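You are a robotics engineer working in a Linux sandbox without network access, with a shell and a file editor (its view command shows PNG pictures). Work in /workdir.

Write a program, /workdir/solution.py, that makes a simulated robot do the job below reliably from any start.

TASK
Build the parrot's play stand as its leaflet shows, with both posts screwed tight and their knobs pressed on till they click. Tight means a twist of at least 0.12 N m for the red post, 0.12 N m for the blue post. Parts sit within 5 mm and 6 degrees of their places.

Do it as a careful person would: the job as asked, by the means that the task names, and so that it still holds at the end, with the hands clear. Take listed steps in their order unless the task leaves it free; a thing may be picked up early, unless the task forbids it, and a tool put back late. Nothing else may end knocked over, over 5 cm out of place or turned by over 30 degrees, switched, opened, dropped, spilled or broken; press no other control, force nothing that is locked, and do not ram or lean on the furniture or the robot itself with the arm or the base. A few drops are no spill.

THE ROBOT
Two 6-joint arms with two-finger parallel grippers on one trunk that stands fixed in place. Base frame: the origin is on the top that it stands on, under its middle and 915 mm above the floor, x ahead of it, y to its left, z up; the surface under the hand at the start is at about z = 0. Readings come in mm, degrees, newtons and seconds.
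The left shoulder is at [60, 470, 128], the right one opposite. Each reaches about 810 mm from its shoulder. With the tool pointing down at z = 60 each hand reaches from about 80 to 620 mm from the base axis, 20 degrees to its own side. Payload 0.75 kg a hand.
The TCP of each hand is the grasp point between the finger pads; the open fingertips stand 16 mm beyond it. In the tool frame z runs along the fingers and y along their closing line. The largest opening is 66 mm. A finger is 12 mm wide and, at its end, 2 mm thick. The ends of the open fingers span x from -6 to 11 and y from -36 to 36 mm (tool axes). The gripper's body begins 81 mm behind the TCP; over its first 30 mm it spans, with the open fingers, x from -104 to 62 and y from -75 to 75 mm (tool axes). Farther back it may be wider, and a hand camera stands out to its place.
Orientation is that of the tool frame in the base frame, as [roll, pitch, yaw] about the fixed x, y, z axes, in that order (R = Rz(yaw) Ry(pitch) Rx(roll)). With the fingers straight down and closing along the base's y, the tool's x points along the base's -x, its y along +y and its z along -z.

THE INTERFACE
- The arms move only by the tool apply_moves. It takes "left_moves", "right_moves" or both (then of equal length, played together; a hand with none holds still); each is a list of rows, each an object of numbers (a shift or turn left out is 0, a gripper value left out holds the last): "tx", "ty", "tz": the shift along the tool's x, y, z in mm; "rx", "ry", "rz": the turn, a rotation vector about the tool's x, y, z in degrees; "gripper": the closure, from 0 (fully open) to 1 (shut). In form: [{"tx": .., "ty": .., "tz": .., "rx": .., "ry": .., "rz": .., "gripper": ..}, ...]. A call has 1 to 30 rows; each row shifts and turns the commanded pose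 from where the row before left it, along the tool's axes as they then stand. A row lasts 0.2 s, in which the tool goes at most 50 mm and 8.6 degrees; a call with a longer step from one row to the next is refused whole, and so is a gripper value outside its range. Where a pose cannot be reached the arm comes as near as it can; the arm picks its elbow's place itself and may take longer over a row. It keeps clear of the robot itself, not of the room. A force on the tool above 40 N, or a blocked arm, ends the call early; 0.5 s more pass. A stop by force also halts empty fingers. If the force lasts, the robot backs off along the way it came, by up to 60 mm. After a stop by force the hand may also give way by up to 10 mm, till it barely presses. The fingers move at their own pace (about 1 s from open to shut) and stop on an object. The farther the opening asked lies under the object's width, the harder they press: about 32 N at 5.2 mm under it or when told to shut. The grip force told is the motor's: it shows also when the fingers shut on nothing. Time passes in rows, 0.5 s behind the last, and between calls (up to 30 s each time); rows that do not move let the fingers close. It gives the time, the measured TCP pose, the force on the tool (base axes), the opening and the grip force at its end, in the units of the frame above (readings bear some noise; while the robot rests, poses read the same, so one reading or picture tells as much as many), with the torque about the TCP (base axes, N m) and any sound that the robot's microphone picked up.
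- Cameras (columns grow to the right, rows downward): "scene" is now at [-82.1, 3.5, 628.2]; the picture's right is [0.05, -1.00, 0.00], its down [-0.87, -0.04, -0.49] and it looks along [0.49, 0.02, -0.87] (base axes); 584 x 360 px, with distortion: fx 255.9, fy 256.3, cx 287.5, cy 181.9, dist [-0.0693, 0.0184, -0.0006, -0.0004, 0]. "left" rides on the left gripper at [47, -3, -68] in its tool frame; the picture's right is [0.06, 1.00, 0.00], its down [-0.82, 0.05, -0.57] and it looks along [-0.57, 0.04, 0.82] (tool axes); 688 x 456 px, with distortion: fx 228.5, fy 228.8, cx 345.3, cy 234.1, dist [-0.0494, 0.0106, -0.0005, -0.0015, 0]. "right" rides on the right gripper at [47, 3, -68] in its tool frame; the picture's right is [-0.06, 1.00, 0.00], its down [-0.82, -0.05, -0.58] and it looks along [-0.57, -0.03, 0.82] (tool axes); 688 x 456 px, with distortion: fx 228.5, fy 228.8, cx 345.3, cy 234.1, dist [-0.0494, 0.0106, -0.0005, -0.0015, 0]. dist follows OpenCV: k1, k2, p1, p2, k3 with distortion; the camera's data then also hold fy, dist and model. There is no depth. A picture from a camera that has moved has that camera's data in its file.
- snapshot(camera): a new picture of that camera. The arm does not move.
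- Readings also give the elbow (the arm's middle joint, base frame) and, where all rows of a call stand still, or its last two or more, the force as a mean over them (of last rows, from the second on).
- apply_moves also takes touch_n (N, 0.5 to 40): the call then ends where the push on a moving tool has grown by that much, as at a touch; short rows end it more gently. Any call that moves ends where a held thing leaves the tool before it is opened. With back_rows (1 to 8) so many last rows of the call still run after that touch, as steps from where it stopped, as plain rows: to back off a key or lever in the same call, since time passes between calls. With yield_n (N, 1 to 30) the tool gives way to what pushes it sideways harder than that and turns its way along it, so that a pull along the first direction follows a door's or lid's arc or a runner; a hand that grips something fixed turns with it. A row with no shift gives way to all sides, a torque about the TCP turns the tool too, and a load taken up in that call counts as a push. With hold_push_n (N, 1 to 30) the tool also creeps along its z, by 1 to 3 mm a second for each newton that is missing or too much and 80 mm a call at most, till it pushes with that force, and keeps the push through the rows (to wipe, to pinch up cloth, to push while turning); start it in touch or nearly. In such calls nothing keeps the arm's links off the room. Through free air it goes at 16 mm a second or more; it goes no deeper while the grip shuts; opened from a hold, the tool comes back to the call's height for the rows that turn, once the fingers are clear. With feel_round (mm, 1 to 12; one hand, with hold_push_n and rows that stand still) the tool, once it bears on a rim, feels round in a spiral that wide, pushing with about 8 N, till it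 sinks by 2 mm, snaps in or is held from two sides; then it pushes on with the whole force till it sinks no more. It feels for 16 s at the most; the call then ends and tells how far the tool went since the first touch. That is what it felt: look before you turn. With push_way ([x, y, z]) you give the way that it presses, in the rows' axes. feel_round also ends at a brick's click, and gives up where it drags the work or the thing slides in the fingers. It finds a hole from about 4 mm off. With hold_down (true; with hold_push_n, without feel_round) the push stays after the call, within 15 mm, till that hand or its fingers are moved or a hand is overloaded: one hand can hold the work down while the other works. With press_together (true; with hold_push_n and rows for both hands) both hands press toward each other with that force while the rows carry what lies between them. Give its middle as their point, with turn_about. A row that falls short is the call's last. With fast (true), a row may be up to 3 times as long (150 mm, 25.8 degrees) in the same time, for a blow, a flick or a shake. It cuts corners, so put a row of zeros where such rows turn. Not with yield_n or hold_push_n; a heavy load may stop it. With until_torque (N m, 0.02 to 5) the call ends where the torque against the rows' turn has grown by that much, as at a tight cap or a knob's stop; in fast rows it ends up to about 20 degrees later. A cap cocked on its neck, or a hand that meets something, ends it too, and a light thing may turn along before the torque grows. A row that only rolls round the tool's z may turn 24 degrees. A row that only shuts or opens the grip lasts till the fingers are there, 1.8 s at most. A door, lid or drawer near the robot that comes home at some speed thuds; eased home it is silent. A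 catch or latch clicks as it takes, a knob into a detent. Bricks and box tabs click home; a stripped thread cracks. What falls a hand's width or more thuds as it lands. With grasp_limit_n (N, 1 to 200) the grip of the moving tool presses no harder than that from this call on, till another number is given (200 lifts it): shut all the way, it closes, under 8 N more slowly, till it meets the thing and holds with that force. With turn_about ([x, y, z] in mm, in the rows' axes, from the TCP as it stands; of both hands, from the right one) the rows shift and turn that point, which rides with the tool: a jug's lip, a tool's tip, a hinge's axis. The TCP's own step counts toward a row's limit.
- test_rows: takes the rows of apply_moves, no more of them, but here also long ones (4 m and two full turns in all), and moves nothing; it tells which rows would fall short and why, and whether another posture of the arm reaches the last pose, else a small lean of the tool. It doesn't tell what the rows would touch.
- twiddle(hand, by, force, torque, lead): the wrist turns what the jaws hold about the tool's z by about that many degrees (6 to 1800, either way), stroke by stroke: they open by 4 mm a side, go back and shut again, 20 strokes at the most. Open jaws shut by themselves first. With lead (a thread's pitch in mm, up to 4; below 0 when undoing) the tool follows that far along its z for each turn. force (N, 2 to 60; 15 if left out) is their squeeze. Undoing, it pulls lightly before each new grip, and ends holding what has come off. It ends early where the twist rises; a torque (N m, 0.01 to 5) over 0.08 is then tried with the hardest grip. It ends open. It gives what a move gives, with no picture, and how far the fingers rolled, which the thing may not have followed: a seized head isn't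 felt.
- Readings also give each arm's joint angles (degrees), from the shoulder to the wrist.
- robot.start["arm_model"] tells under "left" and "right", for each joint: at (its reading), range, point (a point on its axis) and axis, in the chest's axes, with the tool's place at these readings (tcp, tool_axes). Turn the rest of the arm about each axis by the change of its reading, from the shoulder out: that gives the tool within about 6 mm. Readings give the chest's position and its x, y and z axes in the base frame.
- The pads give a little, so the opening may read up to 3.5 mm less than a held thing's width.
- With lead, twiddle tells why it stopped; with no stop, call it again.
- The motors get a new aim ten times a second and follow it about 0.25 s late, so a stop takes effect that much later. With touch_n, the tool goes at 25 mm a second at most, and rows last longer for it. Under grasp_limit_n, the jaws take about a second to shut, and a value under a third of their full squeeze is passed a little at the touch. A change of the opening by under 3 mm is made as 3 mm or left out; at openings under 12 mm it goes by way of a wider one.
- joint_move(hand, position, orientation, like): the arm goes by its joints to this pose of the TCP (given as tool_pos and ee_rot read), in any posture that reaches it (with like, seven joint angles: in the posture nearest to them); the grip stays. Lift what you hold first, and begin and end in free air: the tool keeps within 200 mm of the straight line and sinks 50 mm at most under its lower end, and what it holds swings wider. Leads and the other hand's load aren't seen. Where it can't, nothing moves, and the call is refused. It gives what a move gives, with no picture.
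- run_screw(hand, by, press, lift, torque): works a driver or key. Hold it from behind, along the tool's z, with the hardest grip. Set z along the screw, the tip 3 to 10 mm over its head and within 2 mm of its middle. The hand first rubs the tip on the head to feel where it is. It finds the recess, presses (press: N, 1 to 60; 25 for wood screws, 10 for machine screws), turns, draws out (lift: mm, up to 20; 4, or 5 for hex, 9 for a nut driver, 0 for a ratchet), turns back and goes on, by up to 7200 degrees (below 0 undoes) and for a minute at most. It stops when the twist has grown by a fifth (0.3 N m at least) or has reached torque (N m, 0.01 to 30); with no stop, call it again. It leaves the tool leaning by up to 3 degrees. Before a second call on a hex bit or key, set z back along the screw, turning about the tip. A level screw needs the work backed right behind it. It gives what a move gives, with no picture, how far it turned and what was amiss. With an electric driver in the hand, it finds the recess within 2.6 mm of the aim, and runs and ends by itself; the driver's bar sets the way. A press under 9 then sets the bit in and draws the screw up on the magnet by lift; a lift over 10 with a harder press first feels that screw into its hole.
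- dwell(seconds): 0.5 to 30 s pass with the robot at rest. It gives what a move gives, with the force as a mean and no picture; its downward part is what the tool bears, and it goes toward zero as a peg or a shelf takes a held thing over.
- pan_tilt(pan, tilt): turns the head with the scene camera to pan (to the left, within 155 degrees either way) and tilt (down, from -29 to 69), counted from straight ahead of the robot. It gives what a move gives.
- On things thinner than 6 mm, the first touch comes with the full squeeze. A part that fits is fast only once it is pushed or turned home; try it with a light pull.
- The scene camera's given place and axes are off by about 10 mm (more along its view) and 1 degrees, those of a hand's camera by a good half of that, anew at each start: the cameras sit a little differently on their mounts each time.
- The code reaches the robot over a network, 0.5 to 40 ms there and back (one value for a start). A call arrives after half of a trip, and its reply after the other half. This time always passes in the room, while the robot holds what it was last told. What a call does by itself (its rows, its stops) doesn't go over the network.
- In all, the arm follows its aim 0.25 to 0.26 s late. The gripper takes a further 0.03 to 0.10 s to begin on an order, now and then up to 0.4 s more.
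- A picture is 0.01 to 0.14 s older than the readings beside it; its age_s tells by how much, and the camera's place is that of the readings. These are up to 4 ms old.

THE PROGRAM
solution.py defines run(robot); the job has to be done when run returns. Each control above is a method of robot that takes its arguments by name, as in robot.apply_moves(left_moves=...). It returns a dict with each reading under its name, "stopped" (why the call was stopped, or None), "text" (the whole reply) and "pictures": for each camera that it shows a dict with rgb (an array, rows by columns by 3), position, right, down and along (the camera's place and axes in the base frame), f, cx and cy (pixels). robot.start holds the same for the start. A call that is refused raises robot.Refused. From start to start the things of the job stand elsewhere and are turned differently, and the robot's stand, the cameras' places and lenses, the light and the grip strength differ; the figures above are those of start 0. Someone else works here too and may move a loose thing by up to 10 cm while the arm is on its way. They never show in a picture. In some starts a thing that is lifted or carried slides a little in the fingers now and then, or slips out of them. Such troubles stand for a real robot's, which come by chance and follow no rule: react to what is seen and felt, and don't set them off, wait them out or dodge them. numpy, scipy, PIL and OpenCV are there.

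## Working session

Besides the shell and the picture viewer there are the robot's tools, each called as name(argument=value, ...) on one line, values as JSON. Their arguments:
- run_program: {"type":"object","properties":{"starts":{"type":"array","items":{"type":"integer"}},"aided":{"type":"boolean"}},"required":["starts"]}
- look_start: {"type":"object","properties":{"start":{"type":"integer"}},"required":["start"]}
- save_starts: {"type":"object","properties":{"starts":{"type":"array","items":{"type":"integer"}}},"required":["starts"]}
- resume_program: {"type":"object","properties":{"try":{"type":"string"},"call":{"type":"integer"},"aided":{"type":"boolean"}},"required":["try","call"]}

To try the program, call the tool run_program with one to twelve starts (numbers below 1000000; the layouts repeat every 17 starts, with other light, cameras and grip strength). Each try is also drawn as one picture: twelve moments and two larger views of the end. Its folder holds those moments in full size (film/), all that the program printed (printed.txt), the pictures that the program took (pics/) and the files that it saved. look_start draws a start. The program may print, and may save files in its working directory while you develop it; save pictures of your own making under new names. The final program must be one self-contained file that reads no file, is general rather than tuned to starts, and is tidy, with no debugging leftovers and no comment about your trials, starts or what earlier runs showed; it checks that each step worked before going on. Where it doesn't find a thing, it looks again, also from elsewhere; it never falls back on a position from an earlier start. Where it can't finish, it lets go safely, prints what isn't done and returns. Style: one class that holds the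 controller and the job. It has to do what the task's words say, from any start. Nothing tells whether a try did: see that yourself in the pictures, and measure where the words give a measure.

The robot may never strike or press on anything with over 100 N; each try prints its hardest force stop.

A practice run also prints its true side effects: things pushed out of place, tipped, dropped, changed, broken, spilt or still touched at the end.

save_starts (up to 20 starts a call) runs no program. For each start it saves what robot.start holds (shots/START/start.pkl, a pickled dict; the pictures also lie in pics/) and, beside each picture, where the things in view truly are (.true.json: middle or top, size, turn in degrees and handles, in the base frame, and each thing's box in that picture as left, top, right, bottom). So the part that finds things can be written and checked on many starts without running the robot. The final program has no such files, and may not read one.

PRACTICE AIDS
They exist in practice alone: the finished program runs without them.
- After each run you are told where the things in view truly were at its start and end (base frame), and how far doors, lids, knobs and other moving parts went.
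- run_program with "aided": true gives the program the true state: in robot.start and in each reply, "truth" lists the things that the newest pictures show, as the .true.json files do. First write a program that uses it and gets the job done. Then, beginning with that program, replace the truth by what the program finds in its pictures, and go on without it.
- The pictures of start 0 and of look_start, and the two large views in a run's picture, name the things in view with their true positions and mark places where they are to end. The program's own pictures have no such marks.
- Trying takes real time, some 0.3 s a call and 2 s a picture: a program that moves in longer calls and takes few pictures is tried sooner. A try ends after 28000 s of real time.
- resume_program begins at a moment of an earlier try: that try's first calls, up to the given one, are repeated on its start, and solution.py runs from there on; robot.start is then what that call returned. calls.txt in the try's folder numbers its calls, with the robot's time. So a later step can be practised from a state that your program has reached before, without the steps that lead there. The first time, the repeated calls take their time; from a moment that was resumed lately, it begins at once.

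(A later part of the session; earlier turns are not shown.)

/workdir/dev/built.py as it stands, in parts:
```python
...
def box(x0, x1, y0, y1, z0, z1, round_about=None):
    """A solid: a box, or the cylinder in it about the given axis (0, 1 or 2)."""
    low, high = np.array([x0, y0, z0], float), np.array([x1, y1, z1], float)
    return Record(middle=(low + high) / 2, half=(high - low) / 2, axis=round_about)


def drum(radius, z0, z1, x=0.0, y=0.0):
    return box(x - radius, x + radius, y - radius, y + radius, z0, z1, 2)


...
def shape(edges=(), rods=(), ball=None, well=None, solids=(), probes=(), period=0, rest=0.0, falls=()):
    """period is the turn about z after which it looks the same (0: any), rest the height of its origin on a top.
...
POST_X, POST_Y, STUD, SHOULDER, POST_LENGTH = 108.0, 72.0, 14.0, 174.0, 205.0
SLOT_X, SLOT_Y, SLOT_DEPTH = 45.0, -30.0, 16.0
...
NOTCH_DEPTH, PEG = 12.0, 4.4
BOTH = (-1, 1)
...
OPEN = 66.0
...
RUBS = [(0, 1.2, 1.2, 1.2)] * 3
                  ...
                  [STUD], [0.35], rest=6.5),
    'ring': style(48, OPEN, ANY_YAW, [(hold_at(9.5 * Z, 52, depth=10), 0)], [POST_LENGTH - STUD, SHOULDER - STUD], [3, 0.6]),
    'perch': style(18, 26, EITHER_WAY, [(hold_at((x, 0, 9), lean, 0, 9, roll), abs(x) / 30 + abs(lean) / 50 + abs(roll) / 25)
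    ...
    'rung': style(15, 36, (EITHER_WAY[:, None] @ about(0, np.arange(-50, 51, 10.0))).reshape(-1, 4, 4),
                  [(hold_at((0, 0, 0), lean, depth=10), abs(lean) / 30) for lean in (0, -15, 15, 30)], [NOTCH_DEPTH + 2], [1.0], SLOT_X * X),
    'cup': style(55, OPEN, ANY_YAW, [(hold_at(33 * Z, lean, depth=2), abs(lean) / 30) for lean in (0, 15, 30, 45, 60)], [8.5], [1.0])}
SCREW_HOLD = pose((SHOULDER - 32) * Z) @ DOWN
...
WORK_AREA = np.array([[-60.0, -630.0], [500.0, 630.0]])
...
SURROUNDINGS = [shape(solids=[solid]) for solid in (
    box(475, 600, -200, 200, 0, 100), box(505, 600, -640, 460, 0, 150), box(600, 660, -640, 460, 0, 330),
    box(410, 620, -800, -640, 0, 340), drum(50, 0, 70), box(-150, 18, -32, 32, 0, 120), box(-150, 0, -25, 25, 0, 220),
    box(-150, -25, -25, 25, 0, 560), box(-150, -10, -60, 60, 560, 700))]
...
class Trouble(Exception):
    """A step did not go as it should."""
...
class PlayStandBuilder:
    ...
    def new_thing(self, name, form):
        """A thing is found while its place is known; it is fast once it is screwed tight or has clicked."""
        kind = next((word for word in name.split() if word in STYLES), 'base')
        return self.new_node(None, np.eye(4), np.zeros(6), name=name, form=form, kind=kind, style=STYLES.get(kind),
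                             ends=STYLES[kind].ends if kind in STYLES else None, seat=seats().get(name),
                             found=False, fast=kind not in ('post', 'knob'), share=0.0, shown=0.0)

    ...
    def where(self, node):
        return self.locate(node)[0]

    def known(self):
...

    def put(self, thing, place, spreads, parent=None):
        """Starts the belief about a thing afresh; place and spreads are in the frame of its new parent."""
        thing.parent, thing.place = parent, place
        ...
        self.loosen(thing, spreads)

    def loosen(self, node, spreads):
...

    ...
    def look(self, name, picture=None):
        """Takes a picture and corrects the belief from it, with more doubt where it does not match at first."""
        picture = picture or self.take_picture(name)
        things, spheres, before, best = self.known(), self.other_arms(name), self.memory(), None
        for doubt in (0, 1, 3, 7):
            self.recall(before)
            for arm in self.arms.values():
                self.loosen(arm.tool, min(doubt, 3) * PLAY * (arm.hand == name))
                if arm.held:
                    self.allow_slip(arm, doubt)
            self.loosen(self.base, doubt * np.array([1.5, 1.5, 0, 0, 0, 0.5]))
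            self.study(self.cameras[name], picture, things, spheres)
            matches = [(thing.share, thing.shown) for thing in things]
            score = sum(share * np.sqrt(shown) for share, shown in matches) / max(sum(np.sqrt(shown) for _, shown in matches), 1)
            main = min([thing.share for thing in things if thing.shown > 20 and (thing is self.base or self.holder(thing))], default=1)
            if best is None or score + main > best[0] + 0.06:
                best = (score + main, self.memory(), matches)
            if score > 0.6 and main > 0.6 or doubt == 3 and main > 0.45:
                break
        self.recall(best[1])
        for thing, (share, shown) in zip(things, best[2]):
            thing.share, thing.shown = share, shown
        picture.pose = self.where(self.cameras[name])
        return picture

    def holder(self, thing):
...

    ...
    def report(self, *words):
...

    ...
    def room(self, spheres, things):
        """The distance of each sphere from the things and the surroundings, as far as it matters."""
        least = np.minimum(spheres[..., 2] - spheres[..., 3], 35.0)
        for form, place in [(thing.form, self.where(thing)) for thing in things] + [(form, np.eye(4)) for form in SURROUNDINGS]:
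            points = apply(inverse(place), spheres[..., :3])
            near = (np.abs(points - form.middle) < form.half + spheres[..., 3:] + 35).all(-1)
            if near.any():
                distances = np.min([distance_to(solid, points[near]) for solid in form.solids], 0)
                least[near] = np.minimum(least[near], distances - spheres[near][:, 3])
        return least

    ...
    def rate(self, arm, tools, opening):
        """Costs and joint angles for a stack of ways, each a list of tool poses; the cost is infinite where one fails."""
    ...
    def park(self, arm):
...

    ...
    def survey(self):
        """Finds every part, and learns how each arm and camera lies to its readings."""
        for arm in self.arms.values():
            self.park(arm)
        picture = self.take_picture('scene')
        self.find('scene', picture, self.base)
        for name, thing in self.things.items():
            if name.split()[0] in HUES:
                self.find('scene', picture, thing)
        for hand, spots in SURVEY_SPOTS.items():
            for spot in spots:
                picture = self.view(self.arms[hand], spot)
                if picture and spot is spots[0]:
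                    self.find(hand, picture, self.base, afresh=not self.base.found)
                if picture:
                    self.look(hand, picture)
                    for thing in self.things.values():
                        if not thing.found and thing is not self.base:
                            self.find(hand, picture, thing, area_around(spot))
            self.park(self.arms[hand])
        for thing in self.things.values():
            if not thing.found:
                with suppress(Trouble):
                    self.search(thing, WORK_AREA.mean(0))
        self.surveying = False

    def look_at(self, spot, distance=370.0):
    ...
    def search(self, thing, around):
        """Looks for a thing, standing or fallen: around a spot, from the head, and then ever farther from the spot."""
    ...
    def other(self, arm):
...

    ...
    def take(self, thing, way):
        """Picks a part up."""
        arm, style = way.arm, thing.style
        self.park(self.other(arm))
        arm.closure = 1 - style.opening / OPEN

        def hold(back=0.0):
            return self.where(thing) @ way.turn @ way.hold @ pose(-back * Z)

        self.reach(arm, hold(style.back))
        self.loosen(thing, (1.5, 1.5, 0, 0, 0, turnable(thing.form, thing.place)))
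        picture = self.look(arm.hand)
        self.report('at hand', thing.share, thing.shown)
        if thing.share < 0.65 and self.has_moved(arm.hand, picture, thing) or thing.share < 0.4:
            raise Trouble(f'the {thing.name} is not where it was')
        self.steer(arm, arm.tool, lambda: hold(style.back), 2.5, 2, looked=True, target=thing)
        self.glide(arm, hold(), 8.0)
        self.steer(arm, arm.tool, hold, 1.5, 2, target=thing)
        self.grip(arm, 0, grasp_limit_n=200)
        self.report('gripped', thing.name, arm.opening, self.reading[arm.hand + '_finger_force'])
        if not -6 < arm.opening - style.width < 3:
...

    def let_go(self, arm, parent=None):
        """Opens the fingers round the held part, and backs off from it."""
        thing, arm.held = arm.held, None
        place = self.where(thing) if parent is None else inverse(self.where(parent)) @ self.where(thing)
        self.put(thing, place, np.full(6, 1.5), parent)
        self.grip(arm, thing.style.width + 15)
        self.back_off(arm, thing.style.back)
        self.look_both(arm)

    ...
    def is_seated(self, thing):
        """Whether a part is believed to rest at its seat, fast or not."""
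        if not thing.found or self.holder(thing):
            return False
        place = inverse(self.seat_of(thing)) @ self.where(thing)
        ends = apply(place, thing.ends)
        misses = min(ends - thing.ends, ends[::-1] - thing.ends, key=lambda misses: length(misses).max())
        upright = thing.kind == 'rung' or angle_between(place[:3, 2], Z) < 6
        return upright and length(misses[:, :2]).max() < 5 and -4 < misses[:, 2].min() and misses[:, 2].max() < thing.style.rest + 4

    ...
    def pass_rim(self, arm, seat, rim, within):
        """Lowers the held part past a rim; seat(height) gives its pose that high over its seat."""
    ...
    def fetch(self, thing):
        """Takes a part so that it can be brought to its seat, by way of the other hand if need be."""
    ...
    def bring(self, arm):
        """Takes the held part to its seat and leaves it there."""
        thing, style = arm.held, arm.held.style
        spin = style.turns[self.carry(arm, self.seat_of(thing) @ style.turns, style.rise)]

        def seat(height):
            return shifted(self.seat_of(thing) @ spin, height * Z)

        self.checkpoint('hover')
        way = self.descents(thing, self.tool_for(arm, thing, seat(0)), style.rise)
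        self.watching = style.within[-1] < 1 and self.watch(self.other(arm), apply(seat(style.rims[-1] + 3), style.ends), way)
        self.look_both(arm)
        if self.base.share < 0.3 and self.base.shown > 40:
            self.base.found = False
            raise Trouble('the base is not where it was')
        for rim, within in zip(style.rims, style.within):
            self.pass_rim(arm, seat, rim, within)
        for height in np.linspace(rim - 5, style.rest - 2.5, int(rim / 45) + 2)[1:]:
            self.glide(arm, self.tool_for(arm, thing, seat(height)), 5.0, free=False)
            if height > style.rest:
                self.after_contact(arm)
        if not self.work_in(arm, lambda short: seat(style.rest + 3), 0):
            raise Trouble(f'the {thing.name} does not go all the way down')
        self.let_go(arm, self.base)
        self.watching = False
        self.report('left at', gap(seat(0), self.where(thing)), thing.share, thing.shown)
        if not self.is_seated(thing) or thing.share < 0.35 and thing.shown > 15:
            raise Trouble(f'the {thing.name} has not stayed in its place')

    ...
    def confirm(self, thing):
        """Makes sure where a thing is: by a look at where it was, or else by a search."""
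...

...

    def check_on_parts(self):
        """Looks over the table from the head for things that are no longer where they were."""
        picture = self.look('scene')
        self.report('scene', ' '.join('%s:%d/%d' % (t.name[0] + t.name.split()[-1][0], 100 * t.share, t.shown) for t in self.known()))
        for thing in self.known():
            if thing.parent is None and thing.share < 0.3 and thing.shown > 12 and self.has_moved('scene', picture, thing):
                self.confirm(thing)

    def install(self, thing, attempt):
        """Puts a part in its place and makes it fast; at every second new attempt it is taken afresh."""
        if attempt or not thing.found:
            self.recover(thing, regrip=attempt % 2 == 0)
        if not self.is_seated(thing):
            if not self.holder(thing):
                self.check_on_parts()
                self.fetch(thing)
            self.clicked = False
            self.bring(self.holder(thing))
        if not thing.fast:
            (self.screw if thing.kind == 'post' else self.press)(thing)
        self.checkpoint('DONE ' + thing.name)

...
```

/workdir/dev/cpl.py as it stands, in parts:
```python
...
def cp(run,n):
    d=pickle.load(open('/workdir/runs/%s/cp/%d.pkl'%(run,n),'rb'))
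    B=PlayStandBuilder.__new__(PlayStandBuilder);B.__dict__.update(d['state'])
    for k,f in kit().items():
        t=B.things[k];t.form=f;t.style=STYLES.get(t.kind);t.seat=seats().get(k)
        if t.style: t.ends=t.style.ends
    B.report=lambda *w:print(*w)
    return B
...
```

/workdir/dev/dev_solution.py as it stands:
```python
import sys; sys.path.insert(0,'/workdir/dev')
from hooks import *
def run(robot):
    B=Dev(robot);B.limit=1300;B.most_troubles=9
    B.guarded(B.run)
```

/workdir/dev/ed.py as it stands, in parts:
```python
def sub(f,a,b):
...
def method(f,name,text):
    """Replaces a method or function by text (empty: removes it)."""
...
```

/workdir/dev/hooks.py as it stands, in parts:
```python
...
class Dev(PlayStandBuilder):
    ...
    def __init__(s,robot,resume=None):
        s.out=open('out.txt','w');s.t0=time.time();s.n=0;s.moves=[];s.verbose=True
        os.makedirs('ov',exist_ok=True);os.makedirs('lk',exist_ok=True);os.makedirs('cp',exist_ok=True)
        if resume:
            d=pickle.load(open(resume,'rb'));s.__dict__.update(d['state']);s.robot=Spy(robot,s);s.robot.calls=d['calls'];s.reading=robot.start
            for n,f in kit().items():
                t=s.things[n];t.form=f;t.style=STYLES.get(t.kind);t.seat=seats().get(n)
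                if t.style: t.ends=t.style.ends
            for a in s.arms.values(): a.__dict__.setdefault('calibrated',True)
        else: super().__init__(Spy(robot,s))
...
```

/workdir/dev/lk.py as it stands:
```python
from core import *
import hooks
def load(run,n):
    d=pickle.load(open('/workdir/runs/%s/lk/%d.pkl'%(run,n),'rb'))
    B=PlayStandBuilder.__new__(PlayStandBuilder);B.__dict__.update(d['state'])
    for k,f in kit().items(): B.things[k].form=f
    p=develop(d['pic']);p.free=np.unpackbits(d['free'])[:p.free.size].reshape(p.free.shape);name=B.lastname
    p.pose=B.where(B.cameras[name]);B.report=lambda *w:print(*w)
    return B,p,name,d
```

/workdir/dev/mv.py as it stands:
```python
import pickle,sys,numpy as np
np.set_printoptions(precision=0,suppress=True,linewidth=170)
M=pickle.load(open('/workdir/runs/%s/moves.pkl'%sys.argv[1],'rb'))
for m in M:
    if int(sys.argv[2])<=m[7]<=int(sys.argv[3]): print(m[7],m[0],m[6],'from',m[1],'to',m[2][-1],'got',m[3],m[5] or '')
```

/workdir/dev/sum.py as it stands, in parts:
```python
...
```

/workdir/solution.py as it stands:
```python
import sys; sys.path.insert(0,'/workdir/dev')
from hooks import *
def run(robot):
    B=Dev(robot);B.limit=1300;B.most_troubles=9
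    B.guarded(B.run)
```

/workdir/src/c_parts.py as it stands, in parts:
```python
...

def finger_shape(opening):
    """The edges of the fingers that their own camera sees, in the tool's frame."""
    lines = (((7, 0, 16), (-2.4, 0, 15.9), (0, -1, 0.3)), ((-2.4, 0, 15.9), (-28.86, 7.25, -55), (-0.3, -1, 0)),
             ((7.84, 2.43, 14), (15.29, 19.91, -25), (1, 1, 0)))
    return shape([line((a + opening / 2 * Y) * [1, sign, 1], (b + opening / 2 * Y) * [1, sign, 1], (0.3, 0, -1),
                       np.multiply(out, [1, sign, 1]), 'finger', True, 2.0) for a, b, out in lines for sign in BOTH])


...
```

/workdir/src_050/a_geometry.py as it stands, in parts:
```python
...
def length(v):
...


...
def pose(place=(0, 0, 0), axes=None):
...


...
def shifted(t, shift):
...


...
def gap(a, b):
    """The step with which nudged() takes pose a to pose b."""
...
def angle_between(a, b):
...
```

View /workdir/dev/c.png

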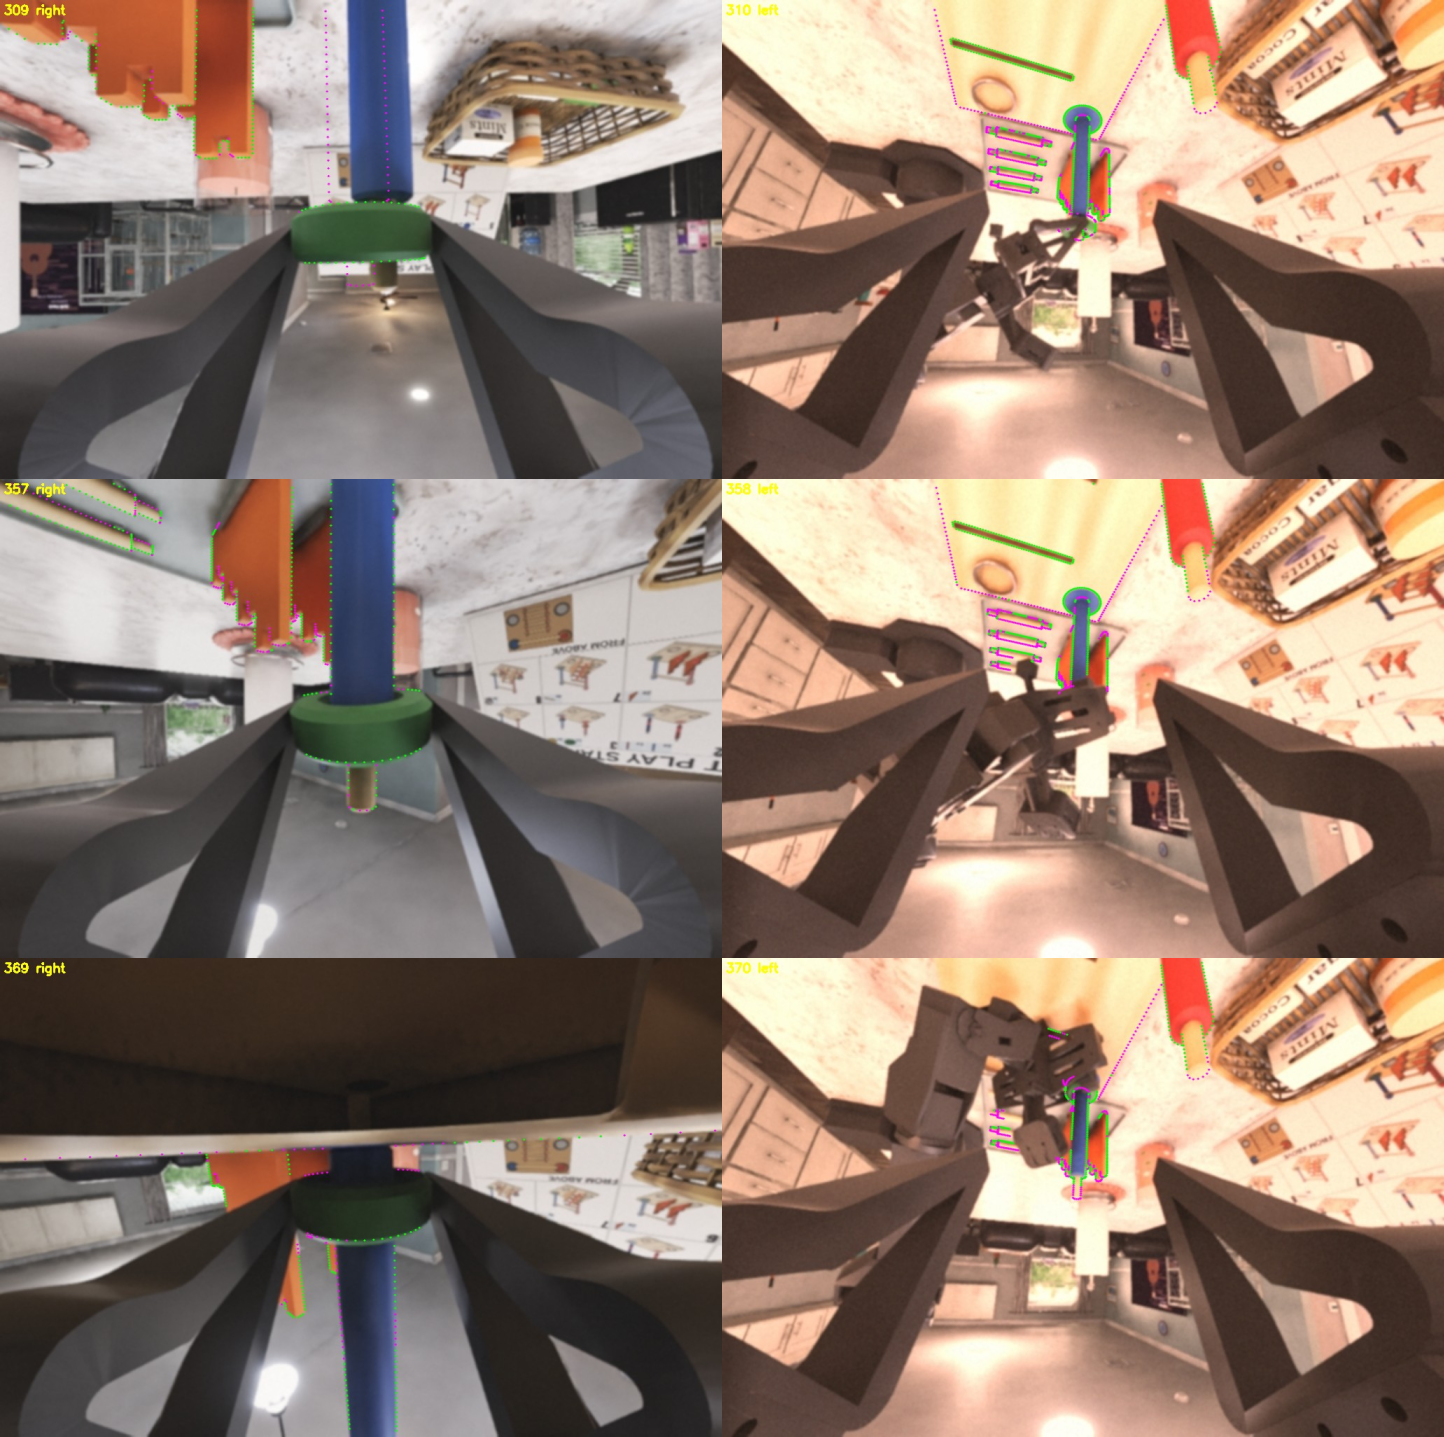

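```bash
cd /workdir; awk '$1>=84 && $1<=100' runs/050_start55/out.txt | grep -v " look " | cut -c1-220; echo; grep -n "way side\|DONE side" runs/050_start55/out.txt; echo; awk '$1>=372 && $1<=580' runs/050_start53/out.txt | grep -v " look \|scene " | cut -c1-130 | head -90
```

```text
  84   126    TEXT apply_moves stopped in row 4 (right hand): the torque grew by the amount asked; the commanded pose is now the measured one
  84   128 twist 0.17 11.1 -0.24 True -0.43
  86   129 height [-0.21 -0.04  0.15 -0.08 -0.01  0.  ]
  88   132 CHECKPOINT DONE red post real 255
  89   132 scene bb:88/144 rp:57/37 bp:85/48 rk:100/13 bk:100/13 yr:0/0 gr:100/6 pp:86/41 s1:0/0 s2:0/0 r1:88/22 r2:80/17 r3:70/12 r4:61/10 c1:83/24 c2:69/24
  89   132 way blue post 2.1 left [-0.92  0.   55.07]
  93   141    TEXT apply_moves left hand out of reach, approached as far as the arm can: row 13 (row 13: the arm can't take that pose from this posture; short by 19.0 mm and 4.0 degrees)
  93   145 TROUBLE a pose is out of reach
  93   145 CHECKPOINT trouble real 272

399: 398   515 way side 1 1.04 right [ 0.   19.17 73.25]
518: 516   637 CHECKPOINT DONE side 1 real 1367
521: 517   637 way side 2 1.3 right [ 0.   14.59 84.35]
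559: 555   689 CHECKPOINT DONE side 2 real 1529

 375   502 MOVED cup 1 (np.float64(0.1637316491531376), np.float64(30.464575784962324)) 0.71 [171.   196.66  21.72] [183.46 153.94
 383   523   cand cup 1 left 0.6 [342.69 307.02   2.5 ] 0.48 62
 383   523   cand cup 1 left 0.6 [190.69 173.02   2.5 ] 0.42 52
 386   532   cand cup 1 right 0.58 [184.69 147.02   2.5 ] 0.48 47
 386   532   cand cup 1 right 0.52 [154.69 241.02  26.  ] 0.51 38
 396   559   cand cup 1 left 0.53 [202.  156.    2.5] 0.45 56
 398   562   cand cup 1 left 0.53 [200.  166.    2.5] 0.61 35
 400   565   cand cup 1 left 0.53 [226.  150.    2.5] 0.32 67
 402   568   cand cup 1 left 0.68 [198.  182.    2.5] 0.54 61
 410   586   cand cup 1 left 0.59 [146.  332.    2.5] 0.73 35
 410   586   cand cup 1 left 0.51 [ 40.  342.    2.5] 0.37 34
 422   611   cand cup 1 right 0.53 [  70.  -384.     2.5] 0.54 38
 424   616 TROUBLE the cup 1 is nowhere to be seen
 424   616 CHECKPOINT trouble real 1109
 430   626 way blue knob 4.41 right [-5.29  0.   20.2 ]
 434   637 at hand 0.82 39.0
 434   637   miss [-4.12  0.22 -4.2  -0.07 -0.58  0.03 -3.65] 4.2
 436   638   miss [-0.62  0.4  -0.67  0.18 -0.16 -1.46  3.65] 0.74
 438   639   miss [ 0.72 -0.41  0.72 -0.4  -0.22 -0.12 -1.84] 0.83
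 439   639    TRUTH treat cup [202. 180.  30.] -95.0 80
 440   641   miss [-2.1   5.28 -2.1   5.26  1.54  0.16 13.09] 5.68
 442   642   miss [-1.63  5.97 -1.62  5.99  2.13  0.03 12.76] 6.21
 444   644   miss [-1.8   5.2  -1.8   5.2   1.63  0.07 11.8 ] 5.5
 446   645   miss [-1.97  4.45 -1.97  4.45  1.63  0.07 12.22] 4.87
 448   647   miss [-2.05  3.89 -2.04  3.89  1.15  0.2  11.5 ] 4.39
 449   648 TROUBLE the right hand does not get where it should
 449   648 CHECKPOINT trouble real 1158
 458   662 way blue knob 4.4 right [-5.29  0.   20.2 ]
 462   673 at hand 0.76 38.0
 462   673   miss [-8.75  0.18 -8.82 -0.09 -0.62  0.35 -6.65] 8.82
 464   675   miss [ 2.39 -0.96  2.38 -0.97 -0.02  0.22  3.43] 2.58
 466   676   miss [ 0.13  0.14  0.21  0.37  0.33  1.83 -4.38] 0.43
 468   678   miss [-3.57  3.25 -3.59  3.17  0.82 -0.02 10.7 ] 4.83
 470   679   miss [-3.15  3.89 -3.18  3.77  0.75 -1.09 10.84] 5.01
 472   680   miss [-2.49  3.93 -2.49  3.85  0.47 -2.29 11.42] 4.65
 474   682   miss [-3.03  4.6  -3.05  4.53  1.11 -0.12  8.79] 5.51
 476   683   miss [-2.52  3.91 -2.53  3.85  0.11 -1.21  9.41] 4.65
 477   684 TROUBLE the right hand does not get where it should
 477   684 CHECKPOINT trouble real 1210
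 479   685    TRUTH treat cup [198. 155.  30.] -76.0 80
 486   698 way blue knob 4.39 right [-5.29  0.   20.2 ]
 490   709 at hand 0.82 38.0
 490   709   miss [-1.93 -1.42 -1.96 -1.53 -1.23  0.65 -9.9 ] 2.49
 492   710   miss [-0.83  0.51 -0.87  0.34  0.11 -0.07  4.14] 0.97
 494   712   miss [-0.88 -0.8  -0.91 -0.89 -0.63  0.3  -8.67] 1.27
 496   713   miss [-1.01 -0.74 -1.05 -0.89 -0.51  0.23 -1.57] 1.38
 498   715   miss [ 1.12  1.29  1.1   1.24 -0.27 -0.08 -2.71] 1.71
 500   716   miss [-0.03 -0.58 -0.01 -0.52 -0.9   0.65  0.6 ] 0.58
 501   717 gripped blue knob 29.2 29.0
 503   719 in hand [-0.02 -0.04  1.52 -0.16 -0.94 -0.3 ]
 505   723 slid [-0.69  0.03  0.09 -0.   -0.17  0.  ] 0.7 20.0
 505   723 CHECKPOINT hover real 1268
 508   728   aim [ 1.2   1.14  1.2   1.14 -0.71 -0.33 11.32] 1.65
 511   730   aim [-1.1  -1.04 -1.1  -1.04 -1.84  1.09  1.25] 1.52
 514   732   aim [-0.51  0.2  -0.51  0.2  -0.13  0.33  2.32] 0.55
 517   733 rim [ 0.17  0.66  0.17  0.66 -1.14  0.87 -5.18] -5.18
 520   734 rim [ 0.17  0.64  0.17  0.64  0.15 -0.34 -2.82] -2.82
 524   737 left at [ 0.17  0.48  2.33  0.18 -0.34  0.28] 1.0 31.4
 524   737 press right 0.0 0.0
 528   747   miss [ 1.41  1.85  1.29  1.74 -0.01  0.56 -2.38] 2.33
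 530   749   miss [-0.5  -1.15 -0.47 -1.13  0.15 -0.16  2.2 ] 1.25
 532   750   miss [ 0.52  1.52  0.53  1.53  0.1   0.2  -2.41] 1.62
 534   751   miss [-0.73 -0.89 -0.7  -0.86 -0.06 -0.08  0.9 ] 1.15
 536   754 bear 10 [-4.3, -3.3, 6.6] [-0.32 -0.41 -2.06 -0.06  0.2   0.17]
 537   756 bear 17 [1.3, 0.6, 13.5] [-0.12 -0.21 -1.84 -0.21  0.34  0.17]
 538   756    TEXT apply_moves heard: snap
 538   758 bear 24 [-3.4, -2.7, 16.3] [ 0.04 -0.54 -3.33 -0.63  0.62  0.16]
 540   759 knob at [ -0.42  -0.05   1.67   0.34  -0.34 135.28]
 540   759 CHECKPOINT DONE blue knob real 1341
 541   759 way side 1 1.16 right [ 0.   14.59 84.35]
 543   765 at hand 0.96 123.54
 543   765   miss [-0.1   0.17 -0.12  0.3   0.16  0.65 -2.43] 0.32
 545   768   miss [-1.41  1.01 -1.43  1.16 -0.08  0.42 -2.64] 1.84
 547   769   miss [ 0.25 -0.36  0.24 -0.24 -0.35 -0.7   0.57] 0.44
 548   770 gripped side 1 7.1 29.0
 550   772 in hand [ 2.22 -0.74  1.06  0.47  0.79  0.13]
 554   792 slid [-0.07  0.27  0.01 -0.18 -0.03 -0.06] 0.87 52.0
 554   792 CHECKPOINT hover real 1403
 557   796   aim [ -2.5   -7.78  -2.5   -7.75 -11.17   0.46   7.35] 8.18
 560   799   aim [-1.88 -0.18 -1.89 -0.28  0.19  0.13  5.94] 1.91
 563   800   aim [ 0.1  -0.17  0.1   0.04  0.22 -0.28  6.11] 0.2
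 566   802 rim [ 0.35  2.22  0.35  2.55 -0.63  0.01 -0.67] -0.66
 569   806 rim [ 0.28  2.63  0.28  2.83 -0.89  0.09 -0.61] -0.52
 572   810 rim [ 0.29  2.43  0.29  2.26 -0.98  0.1  -0.61] -0.52
 575   815 rim [ 0.11  0.94  0.13  2.26 -0.87  0.08 -0.77] -0.69
 578   816   aim [-0.62 -2.53 -0.63 -2.47 -1.33  0.19  5.02] 2.61
```

```bash
cd /workdir; awk '$1>=404 && $1<=516' runs/050_start55/out.txt | grep -v " look \|scene " | cut -c1-130; python3 dev/mv.py 050_start55 90 94 | cut -c1-200; K=7 python3 dev/sum.py 050 | cut -c1-260
```

```text
 404   524   miss [ 0.58  0.62  0.57  0.76  0.1  -0.11  0.45] 0.95
 405   526 gripped side 1 7.0 33.1
 407   527 in hand [ 0.66 -0.47 -1.01  0.4  -0.08 -0.2 ]
 409   532 slid [-0.16  0.15 -0.23 -0.02 -0.11  0.1 ] 0.81 79.77
 409   532 CHECKPOINT hover real 1058
 413   541   aim [-3.27 -3.33 -4.44 -3.31 -0.04 10.17 11.94] 5.54
 416   544   aim [-0.65 -1.04 -0.46 -1.05  0.01  0.11  6.24] 1.23
 419   545 rim [ 2.49  0.02  2.05  0.04 -0.36  0.36  0.42] 0.88
 422   550 rim [ 3.28 -0.05  2.13  0.01 -0.42  0.6   0.4 ] 0.96
 425   554 rim [ 1.13 -0.01  2.07 -0.07 -0.37  1.12  0.33] 0.88
 428   558 rim [ 1.19  0.1   2.1   0.04 -0.23  1.38  0.38] 0.78
 431   559   aim [-1.83 -1.8  -0.96 -1.88 -0.46  1.62  5.23] 2.57
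 434   561   aim [-0.96 -2.59 -1.03 -2.59 -0.14 -0.21  6.47] 2.78
 437   563   aim [-0.21  1.74 -0.16  1.75  0.65 -0.3   5.52] 1.76
 440   564   aim [-0.15 -0.39 -0.48 -0.37  0.08 -0.29  4.49] 0.6
 443   566 rim [ 2.65 -0.13  2.81 -0.15 -0.19 -0.02 -0.04] 0.2
 446   570 rim [ 2.72 -0.32  2.79 -0.33 -0.4   0.03  0.25] 0.73
 449   574 rim [ 2.83 -0.33  2.44 -0.31 -0.42 -0.04  0.17] 0.67
 452   578 rim [ 1.47 -0.32  2.46 -0.39 -0.45  0.25  0.23] 0.8
 455   580   aim [-1.89 -3.27 -0.74 -3.39 -0.79  0.16  5.48] 3.78
 458   581   aim [-0.42  0.25 -0.59  0.26 -0.04 -0.23  7.02] 0.65
 461   583 rim [ 3.72  0.2   2.77  0.24 -0.89  0.19  1.09] 2.2
 464   587 rim [ 3.11  0.3   3.01  0.31 -0.05  0.82  0.08] 0.2
 467   591 rim [ 1.98  0.6   2.67  0.55  0.16  1.28 -0.16] -0.07
 470   596 rim [ 1.76  0.61  2.73  0.55  0.18  1.21 -0.15] -0.02
 473   597   aim [-2.09 -0.55 -1.33 -0.6   0.11  1.49  6.2 ] 2.16
 476   599   aim [ 0.04 -1.3  -0.29 -1.29 -0.16  0.02  4.98] 1.32
 479   600 rim [3.4  2.8  3.1  2.82 0.34 0.26 0.41] 0.81
 482   604 rim [3.23 3.12 3.19 3.12 0.29 0.46 0.46] 0.78
 485   609 rim [2.65 3.17 2.94 3.15 0.32 0.62 0.39] 0.73
 488   613 rim [ 0.49  2.7   0.61  2.67  1.21  1.33 -0.75] 0.61
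 491   614   aim [-1.2   3.61 -2.04  3.65  2.23  1.12  6.45] 4.18
 494   616   aim [ 0.42 -2.24 -0.64 -2.18 -0.21 -0.17  6.38] 2.27
 497   617   aim [ 0.08 -0.15  0.21 -0.14  0.34 -0.1   7.04] 0.25
 500   619 rim [ 3.32  1.22  2.81  1.25 -0.1   0.27  0.14] 0.28
 503   623 rim [ 3.72  1.24  2.59  1.31 -0.05  0.48  0.02] 0.11
 506   627 rim [ 2.86  1.3   2.08  1.35 -0.01  0.69 -0.23] -0.16
 509   632 rim [ 1.03  0.66  1.05  0.66  0.01  1.32 -3.24] -3.16
 512   634 rim [ 0.14  0.    0.39 -0.01 -0.2   0.69 -2.46] -2.16
 516   637 left at [-0.06  0.09  0.14  0.04  0.13 -0.06] 0.92 136.92
 516   637 CHECKPOINT DONE side 1 real 1367
92 right 27 from [ 82.  25.  64.  -2.  90. -12.] to [ -7. -32.  99.  -2.  92.  -6.] got [ -7. -32.  99.  -2.  92.  -6.] 
93 left 25 from [  9. -32. 100.  -3.  93.  -0.] to [-17.   3. 152.  50. -49. -21.] got [ -1. -20. 135.  43.   2. -34.] a pose is out of reach
== 050_start52 [' 653   882 END real 1791']
rpo 86(a2 r2) bpo 74(a4 r2) yri 47(a4 r3) gri 47(a5 r3) p 35(a2 r3) rkn 39(a2 r2) bkn 63(a3 r2) s1 55(a4 r9) s2 44(a2 r7) r1 24(a2 r2) r2 22(a2 r2) r3 24(a2 r3) r4 21(a2 r2) c1 21(a2 r2) c2 44(a2 r2)
== 050_start53 ['1021  1597 END real 2707']
rpo 96(a3 r3) bpo 75(a2 r2) yri 47(a4 r3) gri 50(a4 r3) p 33(a2 r2) rkn 46(a3 r3) bkn 193(a3 r2) s1 81(a11 r10) s2 67(a7 r8) r1 24(a2 r3) r2 22(a2 r2) r3 24(a3 r2) r4 24(a3 r2)
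 222   317    TRUTH treat cup [208. 163.  29.] -78.0 23
 226   320    TRUTH treat cup [207. 154.  30.] -116.0 80
 228   322    TRUTH treat cup [199. 146.  30.] -16.0 80
 230   323    TRUTH treat cup [197. 161.  30.] -42.0 76
 232   325    TRUTH treat cup [201. 165.  30.] -80.0 80
 345   459    TRUTH red knob [336.  18. 218.] -102.0 0
 355   476    TRUTH treat cup [204. 176.  29.] -96.0 82
== 050_start54 [' 686   928 END real 1910']
rpo 90(a3 r3) bpo 82(a4 r2) yri 59(a7 r3) gri 49(a5 r3) p 47(a6 r3) rkn 43(a2 r3) bkn 67(a3 r3) s1 42(a3 r5) s2 59(a4 r9) r1 24(a3 r2) r2 22(a3 r2) r3 23(a2 r2) r4 23(a3 r2) c1 25(a2 r3) c2 24(a3 r2)
 184   274 TROUBLE the right arm finds no clear way
== 050_start55 [' 727   900 END real 1946']
rpo 88(a2 r2) bpo 90(a3 r3) yri 47(a5 r3) gri 44(a4 r3) p 40(a4 r2) rkn 41(a2 r3) bkn 47(a2 r2) s1 119(a13 r21) s2 39(a2 r5) r1 21(a2 r2) r2 20(a2 r2) r3 26(a4 r2) r4 22(a2 r2) c1 24(a2 r2) c2 52(a3 r2)
  93   141    TEXT apply_moves left hand out of reach, approached as far as the arm can: row 13 (row 13: the arm can't take that pose from this postur
  93   145 TROUBLE a pose is out of reach
== 050_start56 [' 677   948 END real 1955']
rpo 108(a2 r2) bpo 83(a6 r2) yri 50(a5 r3) gri 52(a5 r4) p 29(a1 r2) rkn 45(a3 r3) bkn 62(a3 r3) s1 57(a4 r9) s2 30(a2 r2) r1 24(a2 r2) r2 20(a2 r2) r3 22(a2 r3) r4 23(a2 r2) c1 21(a2 r2) c2 44(a2 r2)
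== 050_start57 [' 725   944 END real 1927']
rpo 97(a3 r2) bpo 74(a2 r2) yri 50(a4 r3) gri 50(a6 r3) p 38(a3 r3) rkn 60(a2 r2) bkn 56(a2 r2) s1 42(a3 r5) s2 68(a6 r9) r1 28(a3 r2) r2 27(a2 r3) r3 31(a2 r3) r4 26(a2 r2) c1 25(a2 r3) c2 46(a2 r2)
 100   140    TRUTH red knob [310. 269.  18.] -97.0 0
 314   420    TEXT apply_moves stopped in row 6 (left hand): the force on the tool passed its limit at 53 N (the readings are from after the stop); th
 314   422 TROUBLE stopped in row 6 (left hand): the force on the tool passed its limit at 53 N (the readings are from after the stop); the commanded 
== 050_start58 [' 652   874 END real 1795']
rpo 101(a4 r3) bpo 67(a2 r2) yri 51(a5 r4) gri 49(a5 r3) p 35(a2 r3) rkn 48(a3 r2) bkn 61(a2 r2) s1 36(a2 r4) s2 39(a3 r4) r1 22(a2 r2) r2 22(a3 r2) r3 21(a2 r2) r4 26(a2 r3) c1 21(a2 r2) c2 46(a3 r2)
== 050_start59 [' 709   960 END real 1975']
rpo 100(a3 r3) bpo 84(a3 r3) yri 52(a4 r3) gri 50(a5 r3) p 38(a3 r3) rkn 46(a3 r2) bkn 72(a5 r2) s1 57(a4 r9) s2 41(a3 r5) r1 22(a2 r2) r2 20(a2 r2) r3 22(a3 r2) r4 27(a3 r3) c1 23(a2 r2) c2 48(a2 r2)
 198   289 TROUBLE the right arm finds no clear way
== 050_start60 [' 865  1149 END real 2421']
rpo 112(a4 r2) bpo 67(a2 r2) yri 48(a5 r3) gri 212(a29 r18) p 37(a4 r2) rkn 46(a2 r4) bkn 63(a3 r2) s1 76(a7 r13) s2 34(a3 r2) r1 22(a2 r2) r2 24(a3 r2) r3 29(a3 r2) r4 25(a3 r2) c1 23(a2 r3) c2 40(a2 r2)
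 325   436 TROUBLE the green ring has turned too far in the fingers
 371   488    TEXT apply_moves stopped in row 9 (right hand): the force on the tool passed its limit at 40 N (the readings are from after the stop); t
 372   494 TROUBLE stopped in row 9 (right hand): the force on the tool passed its limit at 40 N (the readings are from after the stop); the commanded
 384   517    TRUTH green chew ring [191. -88.  34.] -134.0 0
 433   576 TROUBLE the green ring has not stayed in its place
== 050_start61 [' 670   915 END real 1856']
rpo 99(a2 r3) bpo 69(a2 r2) yri 51(a6 r3) gri 50(a5 r4) p 32(a1 r3) rkn 41(a2 r2) bkn 62(a2 r2) s1 58(a5 r9) s2 38(a3 r3) r1 29(a4 r3) r2 20(a2 r2) r3 26(a3 r2) r4 23(a3 r2) c1 21(a2 r2) c2 44(a2 r2)
== 050_start62 [' 657   885 END real 1823']
rpo 91(a3 r2) bpo 82(a3 r3) yri 48(a5 r3) gri 52(a4 r4) p 37(a2 r3) rkn 53(a4 r3) bkn 68(a4 r3) s1 40(a3 r5) s2 40(a2 r5) r1 22(a2 r2) r2 20(a2 r2) r3 20(a2 r2) r4 25(a3 r2) c1 27(a2 r3) c2 25(a2 r2)
 648   863    TRUTH treat cup [ 211. -191.   43.] -62.0 0
== 050_start63 [' 692   910 END real 1892']
rpo 84(a2 r2) bpo 76(a3 r2) yri 52(a5 r4) gri 64(a4 r3) p 33(a3 r3) rkn 53(a5 r3) bkn 46(a3 r3) s1 54(a4 r8) s2 42(a3 r5) r1 21(a2 r2) r2 36(a3 r2) r3 24(a2 r2) r4 26(a2 r2) c1 23(a2 r2) c2 51(a3 r2)
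 215   300    TRUTH green chew ring [317. 165.  13.] -95.0 0
 216   303 TROUBLE the green ring is not where it was
 406   538    TRUTH blue knob [322.  12. 218.] -97.0 0
 528   692 TROUBLE the rung 2 is not where it was
 632   810    TRUTH treat cup [ 130. -144.   43.] 51.0 0
```

```bash
cd /workdir; python3 - <<'EOF'
import glob,re
order=['rp','bp','yr','gr','pp','rk','bk','s1','s2','r1','r2','r3','r4','c1','c2']
for r in sorted(glob.glob('runs/048_*')+glob.glob('runs/050_*')):
    done=set();L=open(r+'/out.txt').read().split('\n');o=[]
    for i,l in enumerate(L):
        m=re.search(r'DONE (\w+) ?(\w)?',l)
        if m: done.add(m[1][0]+(m[2] if m[2] and m[1]!='perch' else 'p') if 'perch' not in l else 'pp')
        if re.match(r'\s*\d+\s+\d+ scene',l) or 'at hand' in l:
            src=l if 'scene' in l else L[i-1]
            for k,a,b in re.findall(r'(\w\w):(\d+)/(\d+)',src):
                if k not in done and k!='bb' and int(a)<30 and int(b)>12: o.append('%s%s %s:%s/%s'%(l.split()[0],'S' if 'scene' in l else 'H',k,a,b))
    print(r[5:],o[:12],[l.split()[0]+l.split()[3]+l.split()[4] for l in L if 'MOVED' in l])
EOF
```

```text
048_start42 [] []
048_start43 ['97H r4:2/27', '347S bk:0/16'] ['347blueknob']
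048_start44 ['130H r1:1/22', '130H r2:16/27', '130H r4:11/28'] []
048_start45 [] []
048_start46 [] []
048_start47 [] []
048_start48 ['99H r1:0/21', '99H r2:24/25'] []
048_start49 ['96H r3:12/25', '96H r4:13/23'] []
048_start50 [] []
048_start51 ['419S s1:2/16'] []
050_start52 [] []
050_start53 ['100H r1:17/21', '100H r2:18/29', '100H r4:22/31', '269S c1:25/30', '302S c1:29/30', '305H c1:3/30', '352H c1:10/38', '375S c1:16/30'] ['375cup1']
050_start54 ['18H bp:16/55', '95H r2:15/24'] []
050_start55 ['183H r4:12/34'] []
050_start56 [] []
050_start57 ['102H r2:15/25', '172S rk:0/16'] ['172redknob']
050_start58 [] []
050_start59 [] []
050_start60 ['116H pp:26/124', '116H r3:13/30', '116H r4:0/26'] []
050_start61 ['103H r1:9/28', '103H r2:16/28', '103H r4:20/30'] []
050_start62 ['18H s2:19/40', '96H yr:23/23'] []
050_start63 ['216H gr:0/59'] ['216greenring', '528rung2']
```

```bash
cd /workdir; python3 - <<'EOF'
import sys; sys.path.insert(0,'dev')
from ed import *
method('e_','style','''
def style(width, opening, turns, holds, rims, within, ends=(0, 0, 0), rest=0.0, fall=0.0, tilt=6.0, back=35.0, cant=0.0, rubs=RUBS):
    """How a part is handled.

    holds are pairs of a tool pose and a cost, and turns are those that leave the part as it was.  On its way down to
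    its seat the part has to pass rims at the given heights, with its ends (this point and the opposite one) aimed
    within so much.  It comes to rest at a height of rest, leaning by less than tilt, and may be left to fall the last
    bit.  A cant about its y makes one edge of its foot dip in first.
    """
    return Record(width=width, opening=opening, turns=turns, rims=rims, within=within, rest=rest, fall=fall, tilt=tilt,
                  back=back, cant=cant, rubs=rubs, rise=rims[0] + 15, ends=np.outer(BOTH, ends),
                  holds=np.array([hold for hold, _ in holds]), costs=np.array([cost for _, cost in holds]))
''')
sub('e_',"[POST_LENGTH - STUD, SHOULDER - STUD], [3, 0.6]),","[POST_LENGTH - STUD, SHOULDER - STUD], [3, 0.6], fall=6),")
sub('e_',"[NOTCH_DEPTH + 2], [1.0], SLOT_X * X),","[NOTCH_DEPTH + 2], [1.0], SLOT_X * X, tilt=180),")
sub('e_',"[8.5], [1.0])}","[8.5], [1.0], tilt=3.5)}")
sub('i_',"""        upright = thing.kind == 'rung' or angle_between(place[:3, 2], Z) < 6
""","""        upright = angle_between(place[:3, 2], Z) <= thing.style.tilt
""")
sub('i_',"np.linspace(rim - 5, style.rest - 2.5, int(rim / 45) + 2)[1:]:","np.linspace(rim - 5, low - 2.5, int(rim / 45) + 2)[1:]:")
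sub('i_',"            if height > style.rest:\n","            if height > low:\n")
sub('i_',"lambda short: seat(style.rest + 3), 0)","lambda short: seat(low + 3), 0)")
sub('i_',"""            self.pass_rim(arm, seat, rim, within)
""","""            self.pass_rim(arm, seat, rim, within)
        low = style.rest + style.fall
""")
sub('i_',"""        self.put(thing, place, np.full(6, 1.5), parent)
""","""        self.put(thing, shifted(place, -fall * Z), np.full(6, 1.5) + [0, 0, fall / 2, 0, 0, 0], parent)
""")
sub('i_',"def let_go(self, arm, parent=None):\n        \"\"\"Opens the fingers round the held part, and backs off from it.","def let_go(self, arm, parent=None, fall=0.0):\n        \"\"\"Opens the fingers round the held part, which will drop by about fall, and backs off from it.")
sub('i_',"        self.let_go(arm, self.base)\n","        self.let_go(arm, self.base, max(gap(seat(style.rest), self.where(thing))[2], 0) if style.fall else 0)\n")
sub('f_',"""            main = min([thing.share for thing in things if thing.shown > 20 and (thing is self.base or self.holder(thing))], default=1)
""","""            main = min([thing.share for thing in things if thing.shown > 20 and (thing is self.base or self.holder(thing))
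                        or thing.shown > 40 and thing.kind == 'post' and thing.fast], default=1)
""")
# holders
sub('c_',"def finger_shape(opening):","""HOLDERS = {'post': shape(solids=[drum(13, -3, STUD)]), 'side': shape(solids=[box(-9, 9, -42, 42, 0, 12)])}  # fixed to the trays


def finger_shape(opening):""")
sub('g_',"""        for form, place in [(thing.form, self.where(thing)) for thing in things] + [(form, np.eye(4)) for form in SURROUNDINGS]:
""","""        scene = [(thing.form, self.where(thing)) for thing in things] + [(form, np.eye(4)) for form in SURROUNDINGS]
        scene += [(HOLDERS[thing.kind], thing.home) for thing in things if thing.kind in HOLDERS and thing.parent is self.base]
        for form, place in scene:
""")
sub('f_',"""        \"\"\"A thing is found while its place is known; it is fast once it is screwed tight or has clicked.\"\"\"""","""        \"\"\"A thing is found while its place is known, and fast once it is screwed tight or has clicked; home is where it stood.\"\"\"""")
sub('f_',"found=False, fast=kind","home=np.eye(4), found=False, fast=kind")
sub('h_',"""                    self.search(thing, WORK_AREA.mean(0))
""","""                    self.search(thing, WORK_AREA.mean(0))
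            thing.home = self.where(thing)
""")
method('j_','check_on_parts','''
    def check_on_parts(self, arm=None):
        """Looks over the loose things from the head, and from a hand over those near it.

        It goes to see any that do not show where they were, and tells whether one has been moved.
        """
        shares, moved = {}, False
        for name, reach in [('scene', np.inf)] + ([(arm.hand, 300)] if arm else []):
            eye = self.look(name).pose[:3, 3]
            self.report(name, ' '.join('%s:%d/%d' % (t.name[0] + t.name.split()[-1][0], 100 * t.share, t.shown) for t in self.known() if t.parent is None))
            for thing in self.known():
                if thing.parent is None and thing.shown > 12 and length(self.where(thing)[:3, 3] - eye) < reach:
                    shares[thing.name] = max(thing.share, shares.get(thing.name, 0))
        for thing in [self.things[name] for name, share in shares.items() if share < 0.3]:
            before = self.where(thing)
            with suppress(Trouble):
                self.confirm(thing)
            self.report('DOUBT', thing.name, shares[thing.name], thing.found, gap(before, self.where(thing)))
            moved |= not thing.found or length(gap(before, self.where(thing))[:3]) > 6
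        return moved
''')
sub('j_',"""                self.check_on_parts()
                self.fetch(thing)
""","""                self.check_on_parts()
                if not thing.found:
                    raise Trouble(f'the {thing.name} is gone')
                self.fetch(thing)
""")
sub('i_',"""        arm, style = way.arm, thing.style
        self.park(self.other(arm))
        arm.closure = 1 - style.opening / OPEN

        def hold(back=0.0):
            return self.where(thing) @ way.turn @ way.hold @ pose(-back * Z)

        self.reach(arm, hold(style.back))
        self.loosen(thing,""","""        def hold(back=0.0):
            return self.where(thing) @ way.turn @ way.hold @ pose(-back * Z)

        def come_over(height):
            self.park(self.other(arm))
            arm.closure = 1 - style.opening / OPEN
            self.reach(arm, shifted(hold(style.back), height * Z))

        arm, style, heights = way.arm, thing.style, np.array([45, 30, 15, 0])
        come_over(heights[(self.rate(arm, shifted(hold(style.back), heights[:, None] * Z)[:, None], style.opening)[0] < np.inf).argmax()])
        if self.check_on_parts(arm):
            raise Trouble('a part has been moved')
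        come_over(0)
        self.loosen(thing,""")
EOF
grep -n "def shifted" -A8 src/a_geometry.py; python3 dev/build.py; cat dev/offline3.py | head -50
```

```text
74:def shifted(t, shift):
75-    return pose(shift) @ t
76-
77-
78-def nudged(t, step):
79-    """The pose shifted by step[:3] and turned about its own origin by step[3:], in the outer axes."""
80-    return pose(t[:3, 3] + step[:3], turn(step[3:6]) @ t[:3, :3])
81-
82-
from offline import *
for n in map(int,sys.argv[1:]):
    B=world(n);print('start',n,B.where(B.base)[:2,3],round(yaw_of(B.where(B.base))))
    for t in B.things.values(): t.found=True
    B.park=lambda a:0;B.look=lambda name:develop(B.robot.start['pictures']['scene']);B.take=lambda *a:0;B.set_down=lambda *a:0
    o=''
    for name,seat in seats().items():
        t=B.things[name];t0=time.time()
        w=B.choose(t,B.where(t),B.seat_of(t),t.style.rise);o+=' %s %.1f%s(%.1fs)'%(name,w.cost,w.arm.hand[0] if w.cost<99 else '',time.time()-t0)
        if w.cost>8: B.hand_over(t,w.cost-2)
        if name=='red post': print([len(s) for s in B.free_spots(t)])
        B.put(t,seat,np.zeros(6),B.base);assert B.is_seated(t)
    print(o)
```

```bash
cd /workdir/dev; sed -i "s/for t in B.things.values(): t.found=True/for t in B.things.values(): t.found=True;t.home=B.where(t)/" offline3.py; sed -i "s/for a in s.arms.values(): a.__dict__.setdefault('calibrated',True)/for t in s.things.values(): t.__dict__.setdefault('home',pose(-99*Z))/" hooks.py; sed -i "s/^    B.report=lambda \*w:print(\*w)/    for t in B.things.values(): t.__dict__.setdefault('home',pose(-99*Z))\n&/" cpl.py; sed -i "s/for k,f in kit().items(): B.things\[k\].form=f/for k,f in kit().items(): B.things[k].form=f;B.things[k].__dict__.setdefault('home',pose(-99*Z))/" lk.py; time python3 offline3.py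 0 2 4 7 12 | sed 's/([0-9.]*s)//g' | cut -c1-300
```

```text
start 0 [263. -74.] -173
[0, 40]
 red post 2.4l blue post 2.3l yellow ring 7.0r green ring 4.9l perch 5.4r red knob 3.7l blue knob 2.5l side 1 1.7r side 2 1.3r rung 1 0.2r rung 2 0.2r rung 3 0.4r rung 4 0.2r cup 1 1.2l cup 2 0.2l
start 2 [267. -90.] -90
[0, 40]
 red post 2.5l blue post 2.2l yellow ring 5.5r green ring 6.8r perch 1.8r red knob 0.1l blue knob 6.7r side 1 1.2r side 2 1.6r rung 1 0.1r rung 2 0.1r rung 3 0.0r rung 4 0.1r cup 1 0.0l cup 2 2.8r
start 4 [ 238. -112.] -3
[0, 40]
hand over 1.348818375583472 [68. 92.  0.] left
 red post 2.2l blue post 2.0l yellow ring 5.5r green ring 5.3l perch 2.0r red knob 0.0l blue knob 0.9l side 1 1.1r side 2 1.3r rung 1 0.2r rung 2 0.2r rung 3 0.1r rung 4 0.2r cup 1 4.2l cup 2 inf
start 7 [285. -91.] -91
[0, 40]
hand over 0.07390607173070066 [215.01 -89.78  26.  ] left
 red post 2.3l blue post 2.9l yellow ring 5.4r green ring 6.9r perch 2.2r red knob 0.7l blue knob inf side 1 1.2r side 2 1.6r rung 1 0.1r rung 2 0.1r rung 3 0.1r rung 4 0.1r cup 1 0.0l cup 2 5.2r
start 12 [225. -79.] 7
[0, 40]
hand over 3.0999735314853627 [ 52. 108.   0.] left
 red post 2.4l blue post 2.2l yellow ring 5.5r green ring 5.8l perch 1.0l red knob 0.0l blue knob 0.3l side 1 1.2r side 2 1.2r rung 1 0.2r rung 2 0.2r rung 3 0.1r rung 4 0.2r cup 1 5.4l cup 2 inf
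real	0m17.958s
user	0m17.911s
sys	0m0.161s
```

```bash
cd /workdir; cp dev/dev_solution.py solution.py; cp -r src src_051
```

```text
(no output)
```

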